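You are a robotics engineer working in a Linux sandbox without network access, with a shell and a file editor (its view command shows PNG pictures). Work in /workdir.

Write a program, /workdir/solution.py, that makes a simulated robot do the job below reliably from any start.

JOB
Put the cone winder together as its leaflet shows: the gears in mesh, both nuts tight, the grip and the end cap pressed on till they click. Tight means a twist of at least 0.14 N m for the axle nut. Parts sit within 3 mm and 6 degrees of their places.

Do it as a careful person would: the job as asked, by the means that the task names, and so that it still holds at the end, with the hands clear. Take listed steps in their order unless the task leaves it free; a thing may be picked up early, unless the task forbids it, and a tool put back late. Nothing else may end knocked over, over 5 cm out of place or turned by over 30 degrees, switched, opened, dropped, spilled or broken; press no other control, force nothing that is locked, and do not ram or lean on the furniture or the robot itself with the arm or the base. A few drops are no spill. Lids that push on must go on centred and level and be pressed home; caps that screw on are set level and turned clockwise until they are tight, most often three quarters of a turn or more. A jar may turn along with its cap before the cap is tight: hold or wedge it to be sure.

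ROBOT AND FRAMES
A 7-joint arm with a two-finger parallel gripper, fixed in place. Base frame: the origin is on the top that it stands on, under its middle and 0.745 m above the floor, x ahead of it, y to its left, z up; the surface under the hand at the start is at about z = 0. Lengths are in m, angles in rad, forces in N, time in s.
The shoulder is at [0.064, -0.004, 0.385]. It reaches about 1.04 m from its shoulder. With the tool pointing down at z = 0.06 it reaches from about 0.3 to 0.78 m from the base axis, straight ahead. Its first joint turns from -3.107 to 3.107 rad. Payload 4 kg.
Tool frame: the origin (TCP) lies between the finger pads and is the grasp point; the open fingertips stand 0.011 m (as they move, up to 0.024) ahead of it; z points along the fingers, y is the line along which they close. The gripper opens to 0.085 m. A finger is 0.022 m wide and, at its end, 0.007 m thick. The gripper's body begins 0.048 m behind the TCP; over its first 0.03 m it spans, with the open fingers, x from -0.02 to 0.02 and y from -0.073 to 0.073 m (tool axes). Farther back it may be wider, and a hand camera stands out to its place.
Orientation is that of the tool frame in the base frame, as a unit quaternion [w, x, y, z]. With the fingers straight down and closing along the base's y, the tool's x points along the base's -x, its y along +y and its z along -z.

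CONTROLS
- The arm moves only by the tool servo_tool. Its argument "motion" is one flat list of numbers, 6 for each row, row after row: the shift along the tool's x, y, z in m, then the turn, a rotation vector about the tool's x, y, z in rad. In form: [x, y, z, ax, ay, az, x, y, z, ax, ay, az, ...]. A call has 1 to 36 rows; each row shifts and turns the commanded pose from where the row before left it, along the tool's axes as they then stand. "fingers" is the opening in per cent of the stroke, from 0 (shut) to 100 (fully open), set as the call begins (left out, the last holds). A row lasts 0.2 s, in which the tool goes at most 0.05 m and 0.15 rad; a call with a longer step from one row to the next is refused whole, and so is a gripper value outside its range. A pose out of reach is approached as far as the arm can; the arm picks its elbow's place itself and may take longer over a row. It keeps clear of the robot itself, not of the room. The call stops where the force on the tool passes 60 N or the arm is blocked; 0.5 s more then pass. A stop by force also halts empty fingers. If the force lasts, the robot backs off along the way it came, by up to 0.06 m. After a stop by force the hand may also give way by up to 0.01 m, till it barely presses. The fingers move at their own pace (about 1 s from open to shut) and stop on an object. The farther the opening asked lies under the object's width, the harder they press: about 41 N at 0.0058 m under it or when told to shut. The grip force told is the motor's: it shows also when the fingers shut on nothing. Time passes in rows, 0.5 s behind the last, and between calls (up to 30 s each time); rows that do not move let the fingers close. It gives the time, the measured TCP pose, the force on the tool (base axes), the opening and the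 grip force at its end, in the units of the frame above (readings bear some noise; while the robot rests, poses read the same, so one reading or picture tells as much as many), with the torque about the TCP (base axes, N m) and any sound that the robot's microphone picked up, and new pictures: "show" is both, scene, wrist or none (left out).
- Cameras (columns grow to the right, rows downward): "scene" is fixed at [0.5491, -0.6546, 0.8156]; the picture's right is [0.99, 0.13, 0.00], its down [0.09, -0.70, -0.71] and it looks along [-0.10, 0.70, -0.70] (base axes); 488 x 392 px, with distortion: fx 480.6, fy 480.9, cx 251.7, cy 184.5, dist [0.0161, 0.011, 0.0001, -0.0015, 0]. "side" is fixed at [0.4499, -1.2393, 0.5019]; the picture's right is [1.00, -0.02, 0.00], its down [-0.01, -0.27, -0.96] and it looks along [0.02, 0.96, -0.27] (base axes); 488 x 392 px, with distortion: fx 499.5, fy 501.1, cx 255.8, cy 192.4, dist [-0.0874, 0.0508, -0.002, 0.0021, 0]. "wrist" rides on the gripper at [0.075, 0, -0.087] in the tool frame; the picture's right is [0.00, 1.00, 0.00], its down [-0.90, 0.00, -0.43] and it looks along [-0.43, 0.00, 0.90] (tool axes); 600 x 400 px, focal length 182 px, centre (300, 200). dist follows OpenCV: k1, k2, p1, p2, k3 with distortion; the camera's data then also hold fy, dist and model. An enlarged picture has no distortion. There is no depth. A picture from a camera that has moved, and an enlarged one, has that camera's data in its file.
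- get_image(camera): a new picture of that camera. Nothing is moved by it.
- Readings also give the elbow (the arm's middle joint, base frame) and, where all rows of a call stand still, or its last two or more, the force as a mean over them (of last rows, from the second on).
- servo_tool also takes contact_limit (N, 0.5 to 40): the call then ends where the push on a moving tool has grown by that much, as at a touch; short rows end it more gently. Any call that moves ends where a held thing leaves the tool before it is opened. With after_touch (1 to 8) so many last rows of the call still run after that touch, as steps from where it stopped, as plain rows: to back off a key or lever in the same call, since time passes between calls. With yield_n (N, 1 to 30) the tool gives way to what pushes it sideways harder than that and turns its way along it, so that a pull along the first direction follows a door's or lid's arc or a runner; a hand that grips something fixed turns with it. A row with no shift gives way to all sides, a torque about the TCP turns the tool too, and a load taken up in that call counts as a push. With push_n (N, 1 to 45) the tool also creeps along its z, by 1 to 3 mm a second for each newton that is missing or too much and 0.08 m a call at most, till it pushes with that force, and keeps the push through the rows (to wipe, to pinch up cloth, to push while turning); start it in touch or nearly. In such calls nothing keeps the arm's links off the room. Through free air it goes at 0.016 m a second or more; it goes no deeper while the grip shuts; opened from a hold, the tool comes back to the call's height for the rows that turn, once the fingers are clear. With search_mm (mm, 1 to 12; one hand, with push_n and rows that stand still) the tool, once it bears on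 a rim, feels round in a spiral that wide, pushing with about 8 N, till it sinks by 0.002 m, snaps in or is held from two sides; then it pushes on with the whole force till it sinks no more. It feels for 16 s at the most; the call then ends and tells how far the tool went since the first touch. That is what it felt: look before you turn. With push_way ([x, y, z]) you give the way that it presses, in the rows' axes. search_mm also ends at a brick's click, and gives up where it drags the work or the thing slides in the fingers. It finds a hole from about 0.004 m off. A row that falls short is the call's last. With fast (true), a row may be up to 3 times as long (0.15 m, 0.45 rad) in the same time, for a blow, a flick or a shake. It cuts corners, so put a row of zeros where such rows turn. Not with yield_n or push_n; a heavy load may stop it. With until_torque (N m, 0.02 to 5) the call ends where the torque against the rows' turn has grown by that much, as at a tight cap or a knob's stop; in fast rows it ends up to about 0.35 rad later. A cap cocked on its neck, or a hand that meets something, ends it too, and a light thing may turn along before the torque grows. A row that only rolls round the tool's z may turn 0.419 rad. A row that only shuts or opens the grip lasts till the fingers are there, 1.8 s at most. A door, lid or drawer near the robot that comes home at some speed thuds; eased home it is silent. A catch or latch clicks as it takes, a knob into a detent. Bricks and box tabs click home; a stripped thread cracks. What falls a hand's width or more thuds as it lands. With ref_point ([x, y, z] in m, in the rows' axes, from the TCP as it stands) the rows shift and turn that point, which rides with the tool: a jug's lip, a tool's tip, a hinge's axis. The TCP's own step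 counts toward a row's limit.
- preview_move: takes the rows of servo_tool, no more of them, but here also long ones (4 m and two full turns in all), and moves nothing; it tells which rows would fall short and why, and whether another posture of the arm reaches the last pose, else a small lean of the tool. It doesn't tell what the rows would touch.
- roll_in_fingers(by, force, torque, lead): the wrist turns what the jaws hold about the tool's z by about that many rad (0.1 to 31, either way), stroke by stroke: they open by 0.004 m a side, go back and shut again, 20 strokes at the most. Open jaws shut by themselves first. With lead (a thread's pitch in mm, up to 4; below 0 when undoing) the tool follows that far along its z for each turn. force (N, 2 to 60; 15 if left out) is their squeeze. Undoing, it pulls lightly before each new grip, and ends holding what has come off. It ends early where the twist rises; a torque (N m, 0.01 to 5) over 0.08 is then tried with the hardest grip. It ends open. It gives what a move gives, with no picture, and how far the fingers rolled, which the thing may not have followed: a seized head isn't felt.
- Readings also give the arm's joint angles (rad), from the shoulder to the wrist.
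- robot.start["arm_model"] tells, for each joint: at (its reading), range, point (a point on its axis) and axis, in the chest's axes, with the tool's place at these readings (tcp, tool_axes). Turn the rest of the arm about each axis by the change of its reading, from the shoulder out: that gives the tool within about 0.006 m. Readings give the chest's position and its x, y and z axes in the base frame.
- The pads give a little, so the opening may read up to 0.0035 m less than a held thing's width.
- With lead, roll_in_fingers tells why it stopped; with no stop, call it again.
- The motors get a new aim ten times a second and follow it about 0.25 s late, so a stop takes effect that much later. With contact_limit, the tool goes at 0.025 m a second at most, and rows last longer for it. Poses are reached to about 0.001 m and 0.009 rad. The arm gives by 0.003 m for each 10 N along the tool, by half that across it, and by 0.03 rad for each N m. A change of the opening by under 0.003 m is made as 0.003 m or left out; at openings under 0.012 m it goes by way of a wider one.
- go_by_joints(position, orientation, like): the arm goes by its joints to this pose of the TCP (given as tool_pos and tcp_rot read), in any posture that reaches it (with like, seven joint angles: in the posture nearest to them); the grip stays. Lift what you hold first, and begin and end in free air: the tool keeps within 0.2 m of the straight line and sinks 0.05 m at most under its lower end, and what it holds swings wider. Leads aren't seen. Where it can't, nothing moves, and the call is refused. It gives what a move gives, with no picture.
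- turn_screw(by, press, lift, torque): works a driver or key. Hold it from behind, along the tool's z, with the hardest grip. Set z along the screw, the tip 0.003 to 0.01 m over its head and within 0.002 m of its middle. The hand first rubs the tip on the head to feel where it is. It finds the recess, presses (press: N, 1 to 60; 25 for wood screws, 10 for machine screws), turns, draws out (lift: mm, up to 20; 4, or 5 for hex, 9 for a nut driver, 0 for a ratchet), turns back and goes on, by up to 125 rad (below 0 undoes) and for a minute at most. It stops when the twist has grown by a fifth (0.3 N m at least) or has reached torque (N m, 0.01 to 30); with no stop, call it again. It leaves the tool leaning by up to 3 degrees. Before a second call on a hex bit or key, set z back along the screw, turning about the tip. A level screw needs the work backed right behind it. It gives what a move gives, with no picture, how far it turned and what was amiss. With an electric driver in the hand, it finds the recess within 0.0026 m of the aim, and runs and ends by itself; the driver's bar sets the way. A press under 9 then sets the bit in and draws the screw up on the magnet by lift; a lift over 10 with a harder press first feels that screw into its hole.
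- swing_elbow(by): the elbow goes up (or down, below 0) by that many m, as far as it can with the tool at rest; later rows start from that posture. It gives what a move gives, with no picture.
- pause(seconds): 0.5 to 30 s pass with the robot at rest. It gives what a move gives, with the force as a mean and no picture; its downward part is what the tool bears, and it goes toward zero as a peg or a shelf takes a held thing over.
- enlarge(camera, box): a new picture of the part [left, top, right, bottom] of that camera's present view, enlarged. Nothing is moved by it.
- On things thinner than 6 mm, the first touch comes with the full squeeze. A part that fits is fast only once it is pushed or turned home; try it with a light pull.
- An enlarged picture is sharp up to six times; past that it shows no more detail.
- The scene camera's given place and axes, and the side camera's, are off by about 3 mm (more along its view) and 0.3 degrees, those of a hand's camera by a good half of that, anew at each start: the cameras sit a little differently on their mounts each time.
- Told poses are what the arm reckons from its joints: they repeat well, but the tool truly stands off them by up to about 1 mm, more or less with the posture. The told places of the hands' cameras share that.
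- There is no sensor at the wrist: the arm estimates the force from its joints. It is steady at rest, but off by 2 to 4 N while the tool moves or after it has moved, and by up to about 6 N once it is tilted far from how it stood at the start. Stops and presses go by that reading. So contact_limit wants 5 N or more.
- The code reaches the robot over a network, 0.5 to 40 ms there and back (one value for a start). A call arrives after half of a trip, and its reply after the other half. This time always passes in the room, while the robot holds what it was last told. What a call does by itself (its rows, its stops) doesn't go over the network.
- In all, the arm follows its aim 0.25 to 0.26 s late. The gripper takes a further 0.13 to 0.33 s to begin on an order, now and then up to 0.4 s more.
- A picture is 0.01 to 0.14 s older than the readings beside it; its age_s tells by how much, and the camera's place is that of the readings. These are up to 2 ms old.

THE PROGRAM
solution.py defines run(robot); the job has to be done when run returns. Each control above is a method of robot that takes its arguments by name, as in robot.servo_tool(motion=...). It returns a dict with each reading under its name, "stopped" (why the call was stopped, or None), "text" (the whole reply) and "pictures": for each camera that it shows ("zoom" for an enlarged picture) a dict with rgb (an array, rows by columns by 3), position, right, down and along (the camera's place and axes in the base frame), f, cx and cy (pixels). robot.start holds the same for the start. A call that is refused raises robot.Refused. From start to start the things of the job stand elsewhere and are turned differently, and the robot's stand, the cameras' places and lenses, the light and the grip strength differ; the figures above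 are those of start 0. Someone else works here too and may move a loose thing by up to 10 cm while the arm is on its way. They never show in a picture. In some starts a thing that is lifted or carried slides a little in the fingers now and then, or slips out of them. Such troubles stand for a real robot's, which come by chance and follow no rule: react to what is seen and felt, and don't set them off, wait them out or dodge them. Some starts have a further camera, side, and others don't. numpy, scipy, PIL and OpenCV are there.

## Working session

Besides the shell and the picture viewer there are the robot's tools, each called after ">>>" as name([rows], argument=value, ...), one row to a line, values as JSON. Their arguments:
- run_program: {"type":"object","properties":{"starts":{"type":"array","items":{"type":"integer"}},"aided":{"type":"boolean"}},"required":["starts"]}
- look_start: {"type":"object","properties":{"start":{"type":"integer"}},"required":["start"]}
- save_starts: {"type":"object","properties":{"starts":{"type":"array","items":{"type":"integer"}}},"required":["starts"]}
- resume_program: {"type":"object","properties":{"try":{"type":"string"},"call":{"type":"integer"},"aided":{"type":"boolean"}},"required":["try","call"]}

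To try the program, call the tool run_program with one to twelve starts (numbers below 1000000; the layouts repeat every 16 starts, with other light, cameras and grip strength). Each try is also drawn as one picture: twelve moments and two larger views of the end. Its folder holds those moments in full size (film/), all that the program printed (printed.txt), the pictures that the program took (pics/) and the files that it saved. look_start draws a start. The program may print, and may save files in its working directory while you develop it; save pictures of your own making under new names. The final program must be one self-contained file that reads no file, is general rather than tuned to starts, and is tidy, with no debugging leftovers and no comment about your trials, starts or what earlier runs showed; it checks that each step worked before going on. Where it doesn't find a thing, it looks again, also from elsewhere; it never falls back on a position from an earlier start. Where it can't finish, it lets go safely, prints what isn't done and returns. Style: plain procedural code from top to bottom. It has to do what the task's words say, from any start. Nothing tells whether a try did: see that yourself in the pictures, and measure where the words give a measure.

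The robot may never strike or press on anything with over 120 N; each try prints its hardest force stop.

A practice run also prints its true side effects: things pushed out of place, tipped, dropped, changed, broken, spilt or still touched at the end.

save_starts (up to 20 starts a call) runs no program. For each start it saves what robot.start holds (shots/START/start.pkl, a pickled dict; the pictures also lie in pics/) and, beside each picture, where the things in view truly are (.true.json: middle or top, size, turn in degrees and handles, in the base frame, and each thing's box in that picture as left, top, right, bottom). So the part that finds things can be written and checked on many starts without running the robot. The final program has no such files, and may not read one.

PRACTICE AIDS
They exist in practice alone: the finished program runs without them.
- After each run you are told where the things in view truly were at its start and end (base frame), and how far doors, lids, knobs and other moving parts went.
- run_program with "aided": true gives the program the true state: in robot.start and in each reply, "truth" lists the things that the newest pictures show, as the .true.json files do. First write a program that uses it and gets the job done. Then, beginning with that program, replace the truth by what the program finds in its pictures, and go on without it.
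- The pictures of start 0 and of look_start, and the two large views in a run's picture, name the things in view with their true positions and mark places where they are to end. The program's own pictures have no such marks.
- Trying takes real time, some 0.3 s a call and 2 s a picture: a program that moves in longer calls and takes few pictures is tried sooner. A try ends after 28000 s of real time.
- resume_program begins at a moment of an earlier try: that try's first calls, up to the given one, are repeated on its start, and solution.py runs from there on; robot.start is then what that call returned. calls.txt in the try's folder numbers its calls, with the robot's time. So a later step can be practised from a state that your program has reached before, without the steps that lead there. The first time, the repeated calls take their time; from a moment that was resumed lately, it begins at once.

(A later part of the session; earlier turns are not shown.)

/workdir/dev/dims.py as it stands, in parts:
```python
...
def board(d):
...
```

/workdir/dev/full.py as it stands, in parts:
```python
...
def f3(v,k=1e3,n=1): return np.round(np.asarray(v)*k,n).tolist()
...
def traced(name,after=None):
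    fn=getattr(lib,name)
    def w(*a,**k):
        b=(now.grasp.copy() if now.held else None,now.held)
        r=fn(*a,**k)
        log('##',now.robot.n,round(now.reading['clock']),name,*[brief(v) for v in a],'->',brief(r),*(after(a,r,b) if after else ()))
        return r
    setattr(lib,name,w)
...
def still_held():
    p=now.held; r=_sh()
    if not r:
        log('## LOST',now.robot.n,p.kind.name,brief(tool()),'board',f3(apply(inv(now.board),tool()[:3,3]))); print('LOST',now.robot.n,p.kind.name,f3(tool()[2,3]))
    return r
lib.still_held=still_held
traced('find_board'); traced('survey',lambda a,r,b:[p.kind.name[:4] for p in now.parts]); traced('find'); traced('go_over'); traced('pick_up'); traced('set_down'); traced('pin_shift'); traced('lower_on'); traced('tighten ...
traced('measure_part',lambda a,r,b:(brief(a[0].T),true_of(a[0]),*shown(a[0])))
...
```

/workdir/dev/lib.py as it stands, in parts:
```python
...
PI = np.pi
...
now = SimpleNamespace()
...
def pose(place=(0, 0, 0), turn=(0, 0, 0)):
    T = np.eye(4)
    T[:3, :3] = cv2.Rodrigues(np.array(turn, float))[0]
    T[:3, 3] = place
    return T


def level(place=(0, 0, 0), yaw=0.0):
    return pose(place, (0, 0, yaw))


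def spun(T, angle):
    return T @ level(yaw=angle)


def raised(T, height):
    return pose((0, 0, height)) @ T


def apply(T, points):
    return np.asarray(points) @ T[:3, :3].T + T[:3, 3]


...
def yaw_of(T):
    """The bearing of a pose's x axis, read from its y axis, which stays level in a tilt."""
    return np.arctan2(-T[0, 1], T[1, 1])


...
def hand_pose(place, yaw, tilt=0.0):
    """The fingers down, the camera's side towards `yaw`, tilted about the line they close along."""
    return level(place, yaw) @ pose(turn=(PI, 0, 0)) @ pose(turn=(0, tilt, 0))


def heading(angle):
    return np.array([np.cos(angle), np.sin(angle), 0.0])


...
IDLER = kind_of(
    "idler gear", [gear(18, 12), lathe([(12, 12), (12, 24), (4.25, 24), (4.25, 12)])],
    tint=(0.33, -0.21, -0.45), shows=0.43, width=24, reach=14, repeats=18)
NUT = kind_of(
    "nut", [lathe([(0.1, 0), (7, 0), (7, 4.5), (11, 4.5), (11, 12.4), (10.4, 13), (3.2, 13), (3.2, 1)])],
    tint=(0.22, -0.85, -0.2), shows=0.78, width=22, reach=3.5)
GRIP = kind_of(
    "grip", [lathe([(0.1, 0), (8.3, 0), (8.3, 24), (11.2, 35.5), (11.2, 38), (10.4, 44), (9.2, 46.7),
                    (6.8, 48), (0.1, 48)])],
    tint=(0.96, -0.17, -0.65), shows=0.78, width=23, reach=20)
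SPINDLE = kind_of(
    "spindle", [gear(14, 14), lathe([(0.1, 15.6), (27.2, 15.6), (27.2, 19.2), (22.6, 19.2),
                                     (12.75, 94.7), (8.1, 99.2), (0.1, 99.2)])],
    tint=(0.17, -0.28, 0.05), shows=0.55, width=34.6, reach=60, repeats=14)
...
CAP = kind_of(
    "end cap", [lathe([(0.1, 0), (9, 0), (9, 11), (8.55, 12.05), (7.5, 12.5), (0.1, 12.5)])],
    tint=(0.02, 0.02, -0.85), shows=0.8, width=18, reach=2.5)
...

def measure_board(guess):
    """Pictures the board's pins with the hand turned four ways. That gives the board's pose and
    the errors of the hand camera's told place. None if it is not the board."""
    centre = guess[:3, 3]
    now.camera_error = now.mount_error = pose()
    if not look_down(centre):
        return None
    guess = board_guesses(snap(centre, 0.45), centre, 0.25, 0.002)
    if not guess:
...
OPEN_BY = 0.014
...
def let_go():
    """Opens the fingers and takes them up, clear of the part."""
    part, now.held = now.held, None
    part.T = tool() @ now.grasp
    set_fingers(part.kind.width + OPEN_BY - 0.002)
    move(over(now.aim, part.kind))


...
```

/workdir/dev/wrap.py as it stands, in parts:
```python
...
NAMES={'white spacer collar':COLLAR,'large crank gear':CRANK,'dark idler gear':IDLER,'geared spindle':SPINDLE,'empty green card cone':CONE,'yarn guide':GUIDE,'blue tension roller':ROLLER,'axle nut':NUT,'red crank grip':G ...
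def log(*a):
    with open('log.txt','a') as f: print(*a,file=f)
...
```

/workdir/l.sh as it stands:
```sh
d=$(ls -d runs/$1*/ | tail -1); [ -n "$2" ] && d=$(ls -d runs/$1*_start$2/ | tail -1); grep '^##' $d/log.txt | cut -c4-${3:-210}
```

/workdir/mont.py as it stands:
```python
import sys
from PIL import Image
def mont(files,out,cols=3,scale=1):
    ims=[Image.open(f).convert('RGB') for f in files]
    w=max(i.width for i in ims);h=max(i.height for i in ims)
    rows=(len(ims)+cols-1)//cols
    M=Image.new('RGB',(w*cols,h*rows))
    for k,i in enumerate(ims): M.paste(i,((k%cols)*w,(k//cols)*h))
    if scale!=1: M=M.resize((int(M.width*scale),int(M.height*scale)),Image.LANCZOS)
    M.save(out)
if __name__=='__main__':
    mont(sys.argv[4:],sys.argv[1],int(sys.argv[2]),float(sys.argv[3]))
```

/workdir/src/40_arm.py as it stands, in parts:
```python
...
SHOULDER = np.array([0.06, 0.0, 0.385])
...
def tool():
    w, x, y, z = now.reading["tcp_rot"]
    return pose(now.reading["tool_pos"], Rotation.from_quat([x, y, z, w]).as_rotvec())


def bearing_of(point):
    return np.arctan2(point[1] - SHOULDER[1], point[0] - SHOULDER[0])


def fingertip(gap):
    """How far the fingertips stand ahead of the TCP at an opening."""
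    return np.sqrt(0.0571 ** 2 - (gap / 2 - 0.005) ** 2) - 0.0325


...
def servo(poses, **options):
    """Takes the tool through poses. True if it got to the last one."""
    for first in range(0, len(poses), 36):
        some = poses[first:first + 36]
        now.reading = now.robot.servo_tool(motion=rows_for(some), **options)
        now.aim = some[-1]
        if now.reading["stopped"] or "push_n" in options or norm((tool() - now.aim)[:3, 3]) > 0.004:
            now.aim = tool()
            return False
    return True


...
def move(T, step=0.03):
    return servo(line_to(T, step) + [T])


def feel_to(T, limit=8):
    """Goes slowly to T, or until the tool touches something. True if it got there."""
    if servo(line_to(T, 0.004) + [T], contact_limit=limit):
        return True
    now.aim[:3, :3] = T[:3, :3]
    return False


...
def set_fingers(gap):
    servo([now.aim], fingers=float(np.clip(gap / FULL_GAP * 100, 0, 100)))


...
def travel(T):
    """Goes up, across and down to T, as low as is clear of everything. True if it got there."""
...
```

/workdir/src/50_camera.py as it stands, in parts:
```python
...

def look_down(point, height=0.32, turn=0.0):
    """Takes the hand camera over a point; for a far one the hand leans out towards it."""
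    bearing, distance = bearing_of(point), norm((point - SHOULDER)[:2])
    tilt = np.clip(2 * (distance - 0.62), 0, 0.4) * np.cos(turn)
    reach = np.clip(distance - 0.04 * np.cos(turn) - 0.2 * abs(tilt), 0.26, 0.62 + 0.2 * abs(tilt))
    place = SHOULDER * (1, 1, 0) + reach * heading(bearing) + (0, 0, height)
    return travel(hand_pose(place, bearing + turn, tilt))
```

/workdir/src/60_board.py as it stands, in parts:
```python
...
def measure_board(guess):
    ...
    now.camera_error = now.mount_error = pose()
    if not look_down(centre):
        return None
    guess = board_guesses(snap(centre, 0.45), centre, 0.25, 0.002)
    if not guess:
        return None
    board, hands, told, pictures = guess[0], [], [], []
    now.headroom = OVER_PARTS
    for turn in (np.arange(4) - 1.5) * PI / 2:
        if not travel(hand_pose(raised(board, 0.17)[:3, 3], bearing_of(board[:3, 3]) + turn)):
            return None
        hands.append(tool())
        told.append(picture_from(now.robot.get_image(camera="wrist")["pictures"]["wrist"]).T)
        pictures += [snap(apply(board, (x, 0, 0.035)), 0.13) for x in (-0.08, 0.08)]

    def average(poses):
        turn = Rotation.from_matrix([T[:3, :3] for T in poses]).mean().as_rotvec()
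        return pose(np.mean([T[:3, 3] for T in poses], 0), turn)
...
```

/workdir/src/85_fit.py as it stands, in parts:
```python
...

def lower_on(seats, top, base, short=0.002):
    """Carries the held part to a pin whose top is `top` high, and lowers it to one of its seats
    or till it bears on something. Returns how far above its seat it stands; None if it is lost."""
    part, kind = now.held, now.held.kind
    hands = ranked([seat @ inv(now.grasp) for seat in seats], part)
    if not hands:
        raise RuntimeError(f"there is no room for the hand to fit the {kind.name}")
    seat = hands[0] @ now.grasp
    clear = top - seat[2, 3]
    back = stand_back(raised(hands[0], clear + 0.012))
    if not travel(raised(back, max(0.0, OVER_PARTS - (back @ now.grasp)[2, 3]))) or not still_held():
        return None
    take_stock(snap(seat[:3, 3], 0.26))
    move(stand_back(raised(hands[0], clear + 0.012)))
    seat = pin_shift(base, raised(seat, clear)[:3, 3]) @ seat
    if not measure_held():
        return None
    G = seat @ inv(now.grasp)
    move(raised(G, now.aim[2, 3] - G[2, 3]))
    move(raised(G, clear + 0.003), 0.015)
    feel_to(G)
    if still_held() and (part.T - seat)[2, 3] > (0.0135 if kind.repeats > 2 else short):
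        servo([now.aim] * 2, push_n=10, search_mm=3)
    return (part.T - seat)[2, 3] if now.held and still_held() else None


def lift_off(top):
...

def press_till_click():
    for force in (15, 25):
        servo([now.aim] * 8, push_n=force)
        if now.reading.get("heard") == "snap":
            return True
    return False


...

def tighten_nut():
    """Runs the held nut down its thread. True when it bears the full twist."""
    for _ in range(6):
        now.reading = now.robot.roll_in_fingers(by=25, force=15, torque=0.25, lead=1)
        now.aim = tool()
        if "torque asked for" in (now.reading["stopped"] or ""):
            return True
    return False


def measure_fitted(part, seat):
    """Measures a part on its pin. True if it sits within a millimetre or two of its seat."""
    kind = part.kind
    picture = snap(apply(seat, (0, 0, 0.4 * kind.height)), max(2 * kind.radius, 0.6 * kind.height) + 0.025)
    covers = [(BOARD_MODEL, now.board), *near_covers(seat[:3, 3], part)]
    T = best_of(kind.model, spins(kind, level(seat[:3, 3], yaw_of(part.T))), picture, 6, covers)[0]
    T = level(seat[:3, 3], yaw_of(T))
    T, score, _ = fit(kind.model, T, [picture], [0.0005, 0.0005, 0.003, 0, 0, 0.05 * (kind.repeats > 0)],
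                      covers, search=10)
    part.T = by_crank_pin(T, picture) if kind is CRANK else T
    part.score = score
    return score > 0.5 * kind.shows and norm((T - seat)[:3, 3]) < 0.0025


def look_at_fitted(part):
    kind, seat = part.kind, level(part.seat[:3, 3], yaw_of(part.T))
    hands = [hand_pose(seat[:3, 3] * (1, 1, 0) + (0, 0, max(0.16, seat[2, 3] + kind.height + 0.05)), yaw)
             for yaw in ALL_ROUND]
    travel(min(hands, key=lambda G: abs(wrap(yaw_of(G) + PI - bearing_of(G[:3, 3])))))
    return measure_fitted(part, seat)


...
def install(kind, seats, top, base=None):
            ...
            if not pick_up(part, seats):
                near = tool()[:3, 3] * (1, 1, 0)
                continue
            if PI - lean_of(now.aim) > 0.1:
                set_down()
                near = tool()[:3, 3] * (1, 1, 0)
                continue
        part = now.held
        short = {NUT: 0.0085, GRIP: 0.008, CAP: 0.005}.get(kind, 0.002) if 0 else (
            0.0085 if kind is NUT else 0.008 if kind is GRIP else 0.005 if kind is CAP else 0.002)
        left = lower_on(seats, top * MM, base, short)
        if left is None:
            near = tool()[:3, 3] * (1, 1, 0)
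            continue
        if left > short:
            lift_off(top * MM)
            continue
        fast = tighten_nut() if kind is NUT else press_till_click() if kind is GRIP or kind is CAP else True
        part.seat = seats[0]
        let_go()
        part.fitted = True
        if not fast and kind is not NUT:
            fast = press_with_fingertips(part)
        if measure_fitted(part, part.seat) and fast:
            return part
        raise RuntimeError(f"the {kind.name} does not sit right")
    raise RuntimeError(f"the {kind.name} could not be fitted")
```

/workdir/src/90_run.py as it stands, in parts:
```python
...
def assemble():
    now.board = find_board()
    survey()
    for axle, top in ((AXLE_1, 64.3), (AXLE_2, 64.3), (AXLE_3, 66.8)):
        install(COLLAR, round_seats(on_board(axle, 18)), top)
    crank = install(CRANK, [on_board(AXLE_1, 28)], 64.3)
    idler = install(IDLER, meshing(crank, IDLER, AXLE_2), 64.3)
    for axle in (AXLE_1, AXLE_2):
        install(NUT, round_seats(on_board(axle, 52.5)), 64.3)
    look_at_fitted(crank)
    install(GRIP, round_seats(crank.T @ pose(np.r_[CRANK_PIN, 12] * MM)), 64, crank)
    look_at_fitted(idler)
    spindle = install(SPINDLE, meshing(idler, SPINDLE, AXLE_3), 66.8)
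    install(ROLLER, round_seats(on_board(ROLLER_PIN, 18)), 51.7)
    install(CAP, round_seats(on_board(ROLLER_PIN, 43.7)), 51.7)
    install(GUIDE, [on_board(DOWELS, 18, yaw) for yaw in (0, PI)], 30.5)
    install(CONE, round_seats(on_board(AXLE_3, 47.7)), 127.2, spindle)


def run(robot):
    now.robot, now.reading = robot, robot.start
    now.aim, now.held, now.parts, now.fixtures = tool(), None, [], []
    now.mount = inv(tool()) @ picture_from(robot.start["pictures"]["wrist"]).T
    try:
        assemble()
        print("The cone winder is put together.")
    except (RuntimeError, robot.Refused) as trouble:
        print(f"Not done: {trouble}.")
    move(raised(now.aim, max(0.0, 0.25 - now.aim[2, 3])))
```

```bash
cd /workdir; for s in 9 0 5 14; do echo == $s; ./l.sh 026 $s 190 | grep -E "grip|press|False|set_down|-> None|lower_on" | grep -v -E "go_over|find |lower_on.*-> -?0.000" | sed 's/measure_//; s/lean 0.0//g; s/, / /g'; done; grep -h push_n runs/026_*/log.txt | sed 's/| q:[^|]*//' | cut -c1-260
```

```text
== 9
43 66 survey -> None cran cone spin idle yarn grip roll nut nut coll coll coll end 
66 107 lower_on [60] 0.0643 None 0.002 -> 0.0
121 172 set_down -> True
145 200 lower_on [60] 0.0668 None 0.002 -> -0.0
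223 293 lower_on [60] 0.0643 None 0.0085 -> 0.0073
253 504 lower_on [60] 0.0643 None 0.0085 -> 0.0068
267 697 part grip -> True T[470.2 250.3 0.0] yaw -0.0  TRUE-d [0.8 -0.3 -0.0] yaw -40.0 tilt 0 dbg 33
275 710 pick_up grip [60] -> True
285 720 lower_on [60] 0.064 crank gear 0.008 -> 0.0011
287 725 press_till_click -> True
290 728 fitted grip T[309.5 319.6 40.3] yaw -0.0  -> False score 0.64 [0.6 2.2 1.3] 41.8 TRUE-d [-0.1 0.2 -1.6] yaw 1.0 tilt 0 dbg 36
== 0
43 66 survey -> None cran spin idle yarn roll nut nut coll coll coll end 
197 297 lower_on [60] 0.0643 None 0.0085 -> 0.0069
228 508 set_down -> True
252 535 lower_on [60] 0.0643 None 0.0085 -> 0.0064
337 860 part grip -> True T[173.8 -56.0 -0.0] yaw -0.0  TRUE-d [0.2 -0.0 0.0] yaw -151.0 tilt 0 dbg 33
345 871 pick_up grip [60] -> True
356 886 set_down -> True
363 894 part grip -> True T[417.8 -160.1 0.0] yaw -0.0  TRUE-d [0.2 0.1 -0.0] yaw -109.0 tilt 0 dbg 36
371 907 pick_up grip [60] -> True
382 920 press_till_click -> True
385 924 fitted grip T[375.1 77.8 39.8] yaw -45.1  -> False score 0.67 [0.8 0.1 2.4] 102.0 TRUE-d [-0.9 0.1 -2.3] yaw -52.0 tilt 0 dbg 39
== 5
44 66 survey -> None cran cone spin idle yarn grip roll nut nut coll coll coll end 
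70 114 set_down -> True
95 149 lower_on [60] 0.0643 None 0.002 -> -0.0012
122 182 lower_on [60] 0.0643 None 0.002 -> -0.0022
227 307 lower_on [60] 0.0643 None 0.0085 -> 0.0064
256 513 lower_on [60] 0.0643 None 0.0085 -> 0.0062
270 702 part grip -> True T[175.5 -407.1 -0.0] yaw -0.0  TRUE-d [0.5 -0.9 0.0] yaw -16.0 tilt 0 dbg 33
278 713 pick_up grip [60] -> True
290 728 press_till_click -> False
297 739 press_till_click -> False
298 740 press_with_fingertips grip -> False
299 740 fitted grip T[319.7 -409.9 40.4] yaw -89.9  -> True score 0.59 [1.8 0.2 0.6] 83.6 TRUE-d [0.5 -0.3 -1.0] yaw -18.0 tilt 0 dbg 36
== 14
45 66 survey -> None cran cone spin idle grip roll nut nut coll coll coll end 
122 164 set_down -> True
201 256 set_down -> True
227 294 lower_on [18] 0.0643 None 0.002 -> 0.0065
239 314 lower_on [18] 0.0643 None 0.002 -> -0.0011
265 341 lower_on [60] 0.0643 None 0.0085 -> 0.006
294 548 lower_on [60] 0.0643 None 0.0085 -> 0.0072
308 741 part grip -> True T[582.3 29.5 0.0] yaw -0.0  TRUE-d [0.7 -0.5 -0.0] yaw -55.0 tilt 0 dbg 37
316 755 pick_up grip [60] -> True
328 770 press_till_click -> False
335 781 press_till_click -> False
336 782 press_with_fingertips grip -> False
337 782 fitted grip T[444.6 7.9 40.1] yaw -44.8  -> False score 0.25 [0.9 0.9 -3.3] 77.2 TRUE-d [2.6 0.2 3.2] yaw -23.0 tilt 0 dbg 40
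382 servo_tool {'motion': 8, 'push_n': 15} t: 920.5 | p: [0.3747, 0.079, 0.0826] | F: [-2.7, -0.8, 14.3] | gap: 0.0226 | grip: 31.5 | heard: snap
227 servo_tool {'motion': 2, 'push_n': 10, 'search_mm': 3} t: 293.6 | p: [0.5282, -0.0749, 0.0726] | F: [-0.2, -1.3, 0.5] | gap: 0.0228 | grip: 21.5 | the tool went since the first touch: [-0.0015, 0.0006, -0.0171] | stopped in row 2: it sank and bears again, 
239 servo_tool {'motion': 2, 'push_n': 10, 'search_mm': 3} t: 313.7 | p: [0.5272, -0.0747, 0.0646] | F: [-0.5, -1.3, 0.3] | gap: 0.0228 | grip: 21.7 | the tool went since the first touch: [-0.0023, 0.0005, -0.0245] | stopped in row 2: it sank and bears again, 
327 servo_tool {'motion': 8, 'push_n': 15} t: 767.9 | p: [0.4461, 0.0089, 0.0812] | F: [-1.6, 2.5, 12.6] | gap: 0.022 | grip: 20.2 
328 servo_tool {'motion': 8, 'push_n': 25} t: 770.0 | p: [0.4474, 0.0083, 0.0626] | F: [-1.4, -0.6, 18.9] | gap: 0.0224 | grip: 20.9 
334 servo_tool {'motion': 8, 'push_n': 15} t: 779.0 | p: [0.4463, 0.012, 0.1105] | F: [-3.2, 2.4, 14.3] | gap: 0.0 | grip: 31.3 
335 servo_tool {'motion': 8, 'push_n': 25} t: 781.1 | p: [0.4473, 0.0129, 0.1104] | F: [-5.1, 3.1, 25.4] | gap: 0.0 | grip: 30.6 
95 servo_tool {'motion': 2, 'push_n': 10, 'search_mm': 3} t: 149.2 | p: [0.3197, -0.4457, 0.0437] | F: [-1.0, -2.3, 1.5] | gap: 0.0191 | grip: 14.3 | the tool went since the first touch: [-0.0005, 0.0011, -0.0354] | stopped in row 2: it sank and bears again, o
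122 servo_tool {'motion': 2, 'push_n': 10, 'search_mm': 3} t: 182.0 | p: [0.319, -0.527, 0.0434] | F: [-0.7, -1.0, 2.2] | gap: 0.0191 | grip: 14.1 | the tool went since the first touch: [-0.0009, 0.0006, -0.0347] | stopped in row 2: it sank and bears again, or
289 servo_tool {'motion': 8, 'push_n': 15} t: 725.3 | p: [0.3208, -0.4098, 0.079] | F: [-2.4, 2.0, 11.7] | gap: 0.0223 | grip: 14.3 
290 servo_tool {'motion': 8, 'push_n': 25} t: 727.5 | p: [0.3203, -0.4106, 0.0618] | F: [-5.3, 4.9, 25.4] | gap: 0.0227 | grip: 14.1 
296 servo_tool {'motion': 8, 'push_n': 15} t: 736.5 | p: [0.3223, -0.4092, 0.1103] | F: [-3.3, 5.2, 15.0] | gap: 0.0 | grip: 14.8 
297 servo_tool {'motion': 8, 'push_n': 25} t: 738.7 | p: [0.3233, -0.4093, 0.1098] | F: [-3.5, 8.6, 26.5] | gap: 0.0 | grip: 15.2 
286 servo_tool {'motion': 8, 'push_n': 15} t: 722.4 | p: [0.3089, 0.3216, 0.0835] | F: [-2.7, 2.7, 14.8] | gap: 0.0224 | grip: 28.5 
287 servo_tool {'motion': 8, 'push_n': 25} t: 725.2 | p: [0.31, 0.3223, 0.0679] | F: [-1.3, 1.5, 15.9] | gap: 0.0221 | grip: 22.2 | heard: snap
```

```bash
cd /workdir; grep  heard runs/02[56]_*/log.txt | sed 's/| q:[^|]*//' | cut -c6-260; grep -v '^##' runs/026_start5/log.txt | sed -n '284,299p' | sed 's/| q:[^|]*//' | cut -c1-230; grep -h -B3 -A1 heard runs/01*/log.txt | sed 's/| q:[^|]*//; s/| joint angles[^|]*//' | cut -c1-250 | head -30
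```

```text
025_start10/log.txt:279 servo_tool {'motion': 8, 'push_n': 25} t: 711.4 | p: [0.3094, 0.3212, 0.0707] | F: [-1.9, -3.1, 17.5] | gap: 0.0219 | grip: 21.0 | heard: snap
025_start10/log.txt:363 servo_tool {'motion': 8, 'push_n': 15} t: 807.2 | p: [0.5462, 0.2895, 0.0693] | F: [-5.2, -4.9, 15.3] | gap: 0.018 | grip: 25.8 | heard: snap
026_start0/log.txt:382 servo_tool {'motion': 8, 'push_n': 15} t: 920.5 | p: [0.3747, 0.079, 0.0826] | F: [-2.7, -0.8, 14.3] | gap: 0.0226 | grip: 31.5 | heard: snap
026_start14/log.txt:332 servo_tool {'motion': 3} t: 776.0 | p: [0.4472, 0.0112, 0.11] | F: [-3.9, 2.3, 23.9] | gap: 0.0 | grip: 31.2 | heard: snap
026_start5/log.txt:294 servo_tool {'motion': 3} t: 733.4 | p: [0.3213, -0.4105, 0.1095] | F: [-3.6, 4.0, 20.5] | gap: 0.0 | grip: 15.0 | heard: snap
026_start9/log.txt:287 servo_tool {'motion': 8, 'push_n': 25} t: 725.2 | p: [0.31, 0.3223, 0.0679] | F: [-1.3, 1.5, 15.9] | gap: 0.0221 | grip: 22.2 | heard: snap
284 enlarge {'camera': 'wrist'} 
285 enlarge {'camera': 'wrist'} 
286 servo_tool {'motion': 3} t: 720.2 | p: [0.3201, -0.4102, 0.1207] | F: [-2.8, -0.5, 0.9] | gap: 0.0223 | grip: 14.5 
287 servo_tool {'motion': 2} t: 721.1 | p: [0.3194, -0.4098, 0.1113] | F: [-1.6, 0.0, 1.9] | gap: 0.0223 | grip: 14.6 
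288 servo_tool {'motion': 8, 'contact_limit': 8} t: 723.2 | p: [0.3197, -0.4096, 0.0854] | F: [-2.2, -1.5, 3.1] | gap: 0.0223 | grip: 14.5 
289 servo_tool {'motion': 8, 'push_n': 15} t: 725.3 | p: [0.3208, -0.4098, 0.079] | F: [-2.4, 2.0, 11.7] | gap: 0.0223 | grip: 14.3 
290 servo_tool {'motion': 8, 'push_n': 25} t: 727.5 | p: [0.3203, -0.4106, 0.0618] | F: [-5.3, 4.9, 25.4] | gap: 0.0227 | grip: 14.1 
291 servo_tool {'motion': 1, 'fingers': 41.17647058823529} t: 729.5 | p: [0.3198, -0.4107, 0.0624] | F: [-2.3, -0.7, 1.6] | gap: 0.0353 | grip: 0.0 
292 servo_tool {'motion': 4} t: 730.8 | p: [0.3197, -0.4098, 0.1384] | F: [-0.6, -0.9, 0.7] | gap: 0.0353 | grip: 0.0 
293 servo_tool {'motion': 1, 'fingers': 0.0} t: 732.3 | p: [0.3196, -0.4098, 0.1383] | F: [-0.6, -0.9, 0.6] | gap: 0.0 | grip: 17.8 
294 servo_tool {'motion': 3} t: 733.4 | p: [0.3213, -0.4105, 0.1095] | F: [-3.6, 4.0, 20.5] | gap: 0.0 | grip: 15.0 | heard: snap
295 servo_tool {'motion': 8, 'contact_limit': 6} t: 734.4 | p: [0.3219, -0.4097, 0.1108] | F: [-2.6, 0.3, 5.5] | gap: 0.0 | grip: 17.9 | stopped in row 2: the force on the tool changed by as much as was asked; the commanded pose n
296 servo_tool {'motion': 8, 'push_n': 15} t: 736.5 | p: [0.3223, -0.4092, 0.1103] | F: [-3.3, 5.2, 15.0] | gap: 0.0 | grip: 14.8 
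297 servo_tool {'motion': 8, 'push_n': 25} t: 738.7 | p: [0.3233, -0.4093, 0.1098] | F: [-3.5, 8.6, 26.5] | gap: 0.0 | grip: 15.2 
298 servo_tool {'motion': 3} t: 739.8 | p: [0.318, -0.4127, 0.1285] | F: [-1.7, 0.3, 1.3] | gap: 0.0 | grip: 18.2 
299 enlarge {'camera': 'wrist'} 
[-0.2 -0.4 -0.4] {} clock: 485.1 | tool_pos: [0.3088, 0.3216, 0.1101] | tcp_rot: [0.001, 0.991, -0.13, 0.004] | wrist_force: [1.2, -1.5, 1.8] | moment: [0.18, 0.36, 0.13] | finger_gap: 0.0224 | gripper_force: 22.2
[-0.8  0.1  0.7] {'contact_limit': 8} clock: 487.2 | tool_pos: [0.3082, 0.3221, 0.0842] | tcp_rot: [0.002, 0.992, -0.13, 0.004] | wrist_force: [-0.1, 0.2, 2.6] | moment: [-0.09, 0.41, 0.24] | finger_gap: 0.0224 | gripper_force: 21.2
[-1.   1.6 -0.6] {'push_n': 15} clock: 488.6 | tool_pos: [0.308, 0.3236, 0.0829] | tcp_rot: [0.001, 0.992, -0.13, 0.004] | wrist_force: [-3.0, -1.7, 14.8] | mean force: [-3.03, -1.15, 13.09] | moment: [0.1, 0.39, 0.23] | finger_gap: 0.0224 | gripper_
[ 1.3 -0.5 -7.5] {'push_n': 25} clock: 489.9 | tool_pos: [0.3093, 0.3231, 0.0754] | tcp_rot: [0.0, 0.991, -0.131, 0.005] | wrist_force: [-3.0, -1.2, 18.9] | mean force: [-2.62, -1.19, 17.75] | moment: [-0.05, 0.17, 0.15] | finger_gap: 0.0224 | grippe
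[  0.9   0.7 -12.9] {'push_n': 32} clock: 491.3 | tool_pos: [0.3102, 0.3238, 0.0625] | tcp_rot: [-0.001, 0.991, -0.131, 0.006] | wrist_force: [1.5, -4.5, 17.4] | mean force: [-0.82, -2.4, 17.89] | moment: [0.45, 0.65, 0.15] | finger_gap: 0.0228 | gri
--
[-0.2 -0.3  0.2] {} clock: 544.1 | tool_pos: [0.5469, 0.2902, 0.0907] | tcp_rot: [-0.011, -0.643, 0.766, -0.006] | wrist_force: [-0.2, -1.1, 1.7] | moment: [0.07, 0.17, 0.19] | finger_gap: 0.018 | gripper_force: 26.5
[-0.5 -0.6  0.4] {} clock: 545.0 | tool_pos: [0.5466, 0.2899, 0.0819] | tcp_rot: [-0.01, -0.643, 0.766, -0.005] | wrist_force: [1.0, -0.2, 2.7] | moment: [-0.08, 0.34, 0.26] | finger_gap: 0.018 | gripper_force: 25.6
[0.1 0.4 0.8] {'contact_limit': 8} clock: 546.4 | tool_pos: [0.5472, 0.2909, 0.0706] | tcp_rot: [-0.009, -0.643, 0.766, -0.005] | wrist_force: [0.4, 0.4, 4.6] | moment: [-0.09, 0.05, 0.09] | finger_gap: 0.018 | gripper_force: 26.1
[ 0.   0.7 -0.3] {'push_n': 15} clock: 547.7 | tool_pos: [0.5471, 0.2912, 0.0695] | tcp_rot: [-0.009, -0.643, 0.766, -0.004] | wrist_force: [-2.7, -1.3, 14.0] | mean force: [-1.44, -0.8, 11.52] | moment: [0.05, 0.32, 0.12] | finger_gap: 0.018 | gripp
[-0.1  0.7 -2.9] {'push_n': 25} clock: 549.1 | tool_pos: [0.547, 0.2919, 0.0666] | tcp_rot: [-0.008, -0.644, 0.765, -0.008] | wrist_force: [-5.7, -3.8, 22.6] | mean force: [-5.19, -3.23, 21.42] | moment: [0.08, 0.33, 0.09] | finger_gap: 0.018 | gripp
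```

```bash
cd /workdir; python3 mont.py /tmp/m.png 3 0.9 runs/026_start9/dbg_036.jpg runs/026_start0/dbg_039.jpg runs/026_start5/dbg_036.jpg runs/026_start14/dbg_040.jpg runs/026_start5/dbg_035.jpg runs/026_start5/dbg_033.jpg
```

```text
(no output)
```

View /tmp/m.png

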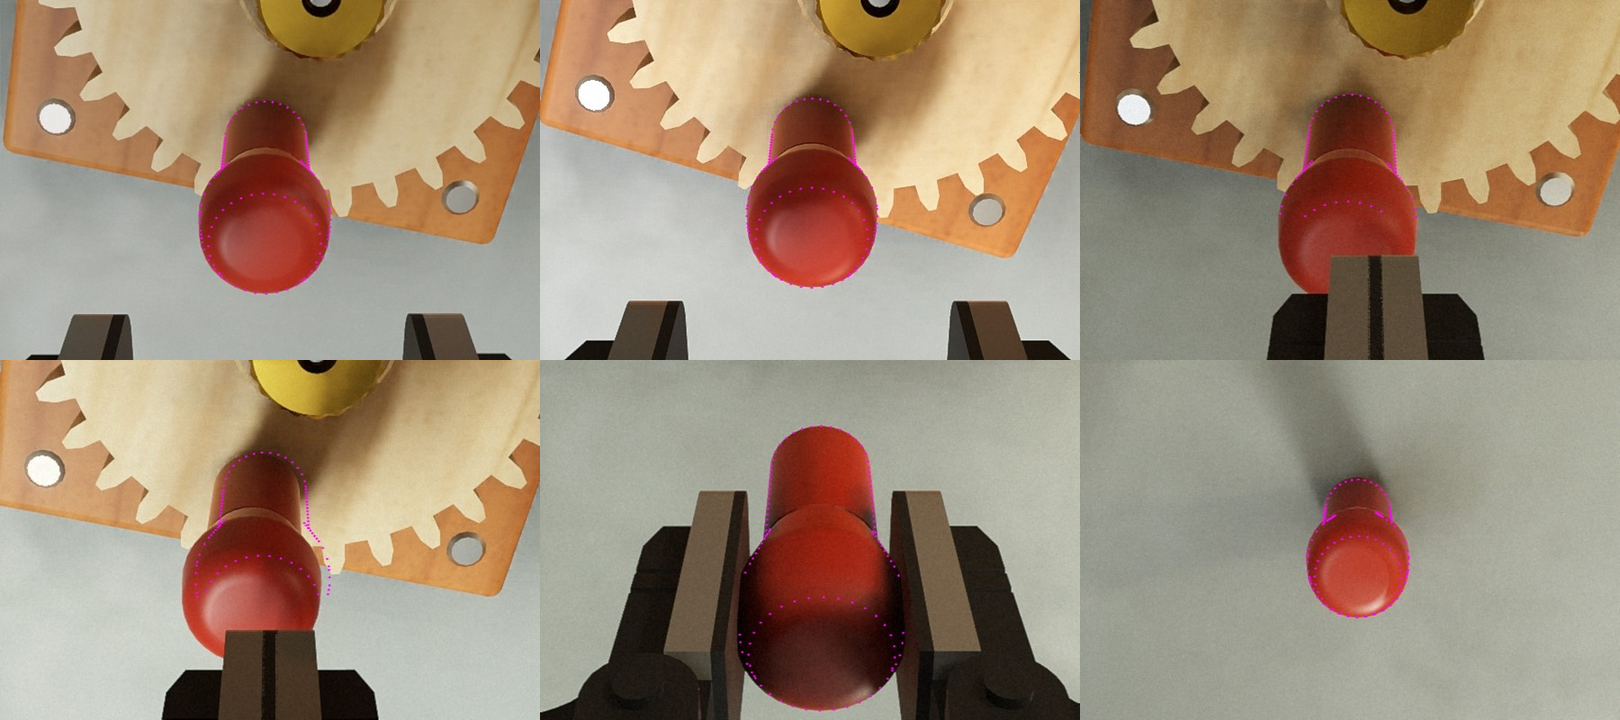

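```bash
cd /workdir; ./l.sh 026 14 190 | awk '$1>170 && $1<245' | grep -v -E "go_over|find " | sed 's/measure_//; s/lean 0.0//g; s/, / /g; s/ -> True//'; echo; ./l.sh 026 5 190 | awk '$1<160' | grep -v -E "go_over|find " | sed 's/measure_//; s/lean 0.0//g; s/, / /g; s/ -> True//'; echo;  ./l.sh 026 0 150 | awk '$1>255 && $1<340'| sed 's/measure_//; s/lean 0.0//g; s/, / /g; s/ -> True//'
```

```text
172 221 lower_on [1] 0.0643 None 0.002 -> 0.0003
175 223 fitted crank gear T[470.7 -19.3 28.0] yaw -44.4  score 0.71 [0.5 0.6 0.1] -0.3 TRUE-d [0.8 -0.3 -0.1] yaw -45.0 tilt 0 dbg 19
181 229 part idler gear T[252.8 -55.6 -0.0] yaw 2.8  TRUE-d [0.2 0.6 0.0] yaw -88.0 tilt 0 dbg 20
189 239 held 0 score 0.62 grasp [13.1 -0.0 39.4] d [-1.0 -0.0 0.8] [0.0 0.8 -0.1] TRUE-d [1.6 -0.5 0.1] yaw -88.0 tilt 0 dbg 21
190 240 pick_up idler gear [18]
196 247 held score 0.73 grasp [13.7 0.2 38.9] d [0.6 0.2 -0.5] [0.0 -0.1 -0.1] TRUE-d [0.5 -0.7 0.6] yaw -126.0 tilt 1 dbg 22
201 256 set_down
208 263 part idler gear T[424.2 -295.5 -0.0] yaw 4.2  TRUE-d [-0.2 -0.5 0.0] yaw -126.0 tilt 0 dbg 23
215 273 held 0 score 0.63 grasp [-0.7 -0.2 37.9] d [-0.6 -0.2 0.0] [-0.0 0.1 -0.1] TRUE-d [0.2 -1.8 0.0] yaw -126.0 tilt 0 dbg 24
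216 274 pick_up idler gear [18]
222 283 pin_shift None [528.3 -75.7 64.3] -> T[0.2 1.1 0.0] yaw -0.0 
223 283 held score 0.65 grasp [-1.1 0.1 38.1] d [-0.4 0.3 0.2] [0.0 -0.1 -0.1] TRUE-d [1.1 -1.7 0.3] yaw -124.0 tilt 0 dbg 25
227 294 lower_on [18] 0.0643 None 0.002 -> 0.0065
234 302 pin_shift None [528.3 -75.7 64.3] -> T[0.1 1.1 0.0] yaw -0.0 
235 302 held score 0.57 grasp [-1.1 0.0 37.7] d [-0.0 -0.1 -0.4] [-0.1 -0.6 8.4] TRUE-d [1.9 -1.7 1.7] yaw -113.0 tilt 4 dbg 26
239 314 lower_on [18] 0.0643 None 0.002 -> -0.0011
242 316 fitted idler gear T[528.3 -75.7 28.0] yaw 146.2  score 0.75 [-0.7 0.5 -0.1] 50.7 TRUE-d [0.3 -0.8 0.1] yaw -104.0 tilt 0 dbg 27

24 38 find_board -> T[319.6 -534.8 0.0] yaw -89.9 
44 66 survey -> None cran cone spin idle yarn grip roll nut nut coll coll coll end 
50 85 part collar T[320.9 -758.2 0.0] yaw -0.0  TRUE-d [1.1 -0.8 -0.0] yaw -17.0 tilt 0 dbg 1
58 96 held 0 score 0.75 grasp [-8.1 0.2 28.5] d [-0.7 0.2 -0.2] [-0.0 -1.4 -0.0] TRUE-d [1.3 -1.5 0.1] yaw -17.0 tilt 0 dbg 2
59 98 pick_up collar [60]
65 106 held score 0.7 grasp [-8.0 -0.1 28.0] d [0.0 -0.3 -0.5] [0.0 -0.5 -0.0] TRUE-d [0.1 -0.9 -0.5] yaw -47.0 tilt 1 dbg 3
70 114 set_down
76 120 part collar T[185.3 -516.2 -0.0] yaw -0.0  TRUE-d [-0.3 -0.8 0.0] yaw -46.0 tilt 0 dbg 4
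83 129 held 0 score 0.68 grasp [-0.4 -0.2 26.7] d [-0.8 -0.2 0.0] [-0.0 -1.3 0.0] TRUE-d [0.6 -1.6 0.0] yaw -45.0 tilt 0 dbg 5
84 130 pick_up collar [60]
90 137 pin_shift None [319.5 -446.8 64.3] -> T[0.1 0.3 0.2] yaw -0.0 
91 137 held score 0.62 grasp [-0.5 0.1 26.7] d [-0.0 0.3 -0.0] [-0.0 -0.8 -0.0] TRUE-d [0.6 -1.3 -0.0] yaw -57.0 tilt 1 dbg 6
95 149 lower_on [60] 0.0643 None 0.002 -> -0.0012
98 152 fitted collar T[319.5 -446.8 18.0] yaw -89.9  score 0.75 [0.1 -0.3 0.8] 78.1 TRUE-d [0.4 -0.8 -0.8] yaw -55.0 tilt 0 dbg 7
103 156 part collar T[205.6 -357.5 -0.0] yaw -0.0  TRUE-d [0.4 -0.5 0.0] yaw 54.0 tilt 0 dbg 8
110 165 held 0 score 0.64 grasp [-1.2 0.0 26.8] d [-1.1 0.0 -0.0] [0.0 -1.9 -0.0] TRUE-d [0.7 -1.4 -0.0] yaw 54.0 tilt 0 dbg 9
111 166 pick_up collar [60]
117 172 pin_shift None [319.6 -527.4 64.3] -> T[-0.1 0.5 0.0] yaw -0.0 
118 172 held score 0.61 grasp [-1.3 -0.1 27.5] d [-0.1 -0.1 0.8] [0.0 -0.9 -0.0] TRUE-d [0.8 -1.9 0.4] yaw 78.0 tilt 2 dbg 10
122 182 lower_on [60] 0.0643 None 0.002 -> -0.0022
125 185 fitted collar T[319.6 -527.4 18.0] yaw -89.9  score 0.74 [0.3 -0.2 1.0] 113.9 TRUE-d [0.1 -0.3 -1.0] yaw 83.0 tilt 0 dbg 11
130 190 part collar T[203.5 -666.1 0.0] yaw -0.0  TRUE-d [0.5 -0.9 -0.0] yaw -105.0 tilt 0 dbg 12
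137 198 held 0 score 0.67 grasp [-0.8 -0.1 27.2] d [-0.8 -0.1 -0.0] [-0.0 -1.0 -0.0] TRUE-d [0.6 -1.6 -0.0] yaw -105.0 tilt 0 dbg 13
138 199 pick_up collar [60]
144 206 pin_shift None [319.7 -579.0 66.8] -> T[-0.1 0.3 0.0] yaw -0.0 
145 206 held score 0.71 grasp [-0.8 -0.3 27.1] d [0.1 -0.2 -0.1] [0.0 -0.4 0.0] TRUE-d [0.1 -0.7 -0.7] yaw -81.0 tilt 1 dbg 14
148 211 lower_on [60] 0.0668 None 0.002 -> 0.0002
151 213 fitted collar T[319.7 -579.0 18.0] yaw -89.9  score 0.73 [0.1 -0.3 1.1] 113.9 TRUE-d [0.2 -0.7 -1.1] yaw -83.0 tilt 0 dbg 15
157 220 part crank gear T[320.0 -288.4 -0.0] yaw -89.9  TRUE-d [1.0 -0.6 0.0] yaw -90.0 tilt 0 dbg 16

258 715 fitted nut T[458.2 -5.2 52.5] yaw -45.0  score 0.74 [0.2 0.0 0.3] -123.5 TRUE-d [-0.4 0.1 -0.3] yaw -79.0 til
261 721 fitted crank gear T[401.2 51.8 28.0] yaw -45.1  score 0.75 [0.0 -0.2 -0.2] -0.1 TRUE-d [-0.2 -0.6 0.2] yaw -4
332 851 find grip [463.5 -10.4 0.0] -> grip
337 860 part grip T[173.8 -56.0 -0.0] yaw -0.0  TRUE-d [0.2 -0.0 0.0] yaw -151.0 tilt 0 dbg 33
```

```bash
cd /workdir; python3 - <<'E'
s=open('src/50_camera.py').read()
a=s.index('def look_down(')
s=s[:a]+'''def look_down(point, height=0.32, turn=0.0):
    """Takes the hand camera over a point; for a near or far one the hand leans towards it."""
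    bearing, distance = bearing_of(point), norm((point - SHOULDER)[:2])
    tilt = np.clip(2 * (distance - np.clip(distance, 0.28, 0.62)), -0.35, 0.4) * np.cos(turn)
    reach = np.clip(distance - 0.04 * np.cos(turn) - 0.2 * tilt, 0.26, 0.62 + 0.2 * abs(tilt))
    place = SHOULDER * (1, 1, 0) + reach * heading(bearing) + (0, 0, height)
    return travel(hand_pose(place, bearing + turn, tilt))

'''
open('src/50_camera.py','w').write(s)
s=open('src/60_board.py').read()
s=s.replace('''    for turn in (np.arange(4) - 1.5) * PI / 2:
        if not travel(hand_pose(raised(board, 0.17)[:3, 3], bearing_of(board[:3, 3]) + turn)):''','''    for turn, height in zip((np.arange(4) - 1.5) * PI / 2, (0.2, 0.125, 0.2, 0.125)):
        if not travel(hand_pose(raised(board, height)[:3, 3], bearing_of(board[:3, 3]) + turn)):''')
open('src/60_board.py','w').write(s)
s=open('src/40_arm.py').read()
s=s.replace('''        now.aim = some[-1]
''','''        now.aim = some[-1]
        now.clicked |= now.reading.get("heard") == "snap"
''')
open('src/40_arm.py','w').write(s)
s=open('src/90_run.py').read()
s=s.replace("now.aim, now.held, now.parts, now.fixtures = tool(), None, [], []","now.aim, now.held, now.parts, now.fixtures, now.clicked = tool(), None, [], [], False")
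s=s.replace("    look_at_fitted(idler)\n","    look_at_fitted(idler)\n")
open('src/90_run.py','w').write(s)

s=open('src/85_fit.py').read()
s=s.replace('''        servo([now.aim] * 2, push_n=10, search_mm=3)
''','''        servo([now.aim] * 2, push_n=10, search_mm=3)
    if kind is IDLER or kind is SPINDLE:
        find_mesh(seat)
''').replace("    if still_held() and (part.T - seat)","    if still_held() and (part.T - seat)")
s=s.replace('''def lower_on(''','''def find_mesh(seat):
    """While a gear's teeth stand on its neighbour's, lifts it, turns it a little and tries again."""
    for step in (1, -1, 2, -2, 3, -3, 4, -4, 0):
        if not (now.held and still_held() and 0.002 < (now.held.T - seat)[2, 3] < 0.0135):
            return
        move(raised(now.aim, (seat - now.held.T)[2, 3] + 0.015), 0.005)
        G = spun(seat, step * 2 * PI / now.held.kind.repeats / 9) @ inv(now.grasp)
        move(raised(G, 0.015))
        feel_to(G, 6)


def lower_on(''')
a=s.index('def press_till_click'); b=s.index('def tighten_nut')
s=s[:a]+'''def press_till_click(part):
    """Presses on top of a part with the shut fingertips, harder and harder."""
    set_fingers(0)
    G = hand_pose(raised(part.seat, part.kind.height)[:3, 3], yaw_of(now.aim) + PI) @ pose((0, 0, -fingertip(0)))
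    move(raised(G, 0.012), 0.015)
    feel_to(raised(G, -0.002), 6)
    for depth in np.arange(0.003, 0.0125, 0.0015):
        if now.clicked or now.reading["wrist_force"][2] > 34:
            break
        move(raised(G, -depth))
    move(raised(G, 0.05), 0.015)
    set_fingers(part.kind.width + OPEN_BY)
    return now.clicked


'''+s[b:]
s=s.replace("norm((T - seat)[:3, 3]) < 0.0025","norm((T - seat)[:3, 3]) < 0.0045")
s=s.replace("    T = level(seat[:3, 3], yaw_of(T))\n","    T = T if kind is GRIP else level(seat[:3, 3], yaw_of(T))\n").replace("picture, 6, covers)[0]","picture, 30 if kind is GRIP else 6, covers)[0]")
a=s.index('        short = {NUT'); b=s.index('        left = lower_on')
s=s[:a]+'''        short = 0.0085 if kind is NUT else 0.005 if kind is GRIP or kind is CAP else 0.002
        now.clicked = False
'''+s[b:]
a=s.index('        fast = tighten_nut()'); b=s.index('        if measure_fitted(part, part.seat) and fast')
s=s[:a]+'''        fast = tighten_nut() if kind is NUT else True
        part.seat = seats[0]
        let_go()
        part.fitted = True
        if kind is GRIP or kind is CAP:
            fast = press_till_click(part)
'''+s[b:]
open('src/85_fit.py','w').write(s)
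s=open('dev/full.py').read()
s=s.replace("; traced('press_with_fingertips')","")
s=s.replace("print('LOST',now.robot.n,p.kind.name,f3(tool()[2,3]))","print('LOST',now.robot.n,p.kind.name,f3(tool()[2,3]))\n        if now.robot.truth: now.robot.get_image(camera='scene'); log('## true',[(f3(apply(inv(now.board),t['centre'])),t['tilt'],t['foot_top_z']) for t in now.robot.truth if NAMES.get(t['name']) is p.kind])")
open('dev/full.py','w').write(s)
E
python3 build.py dev full
```

```text
(no output)
```

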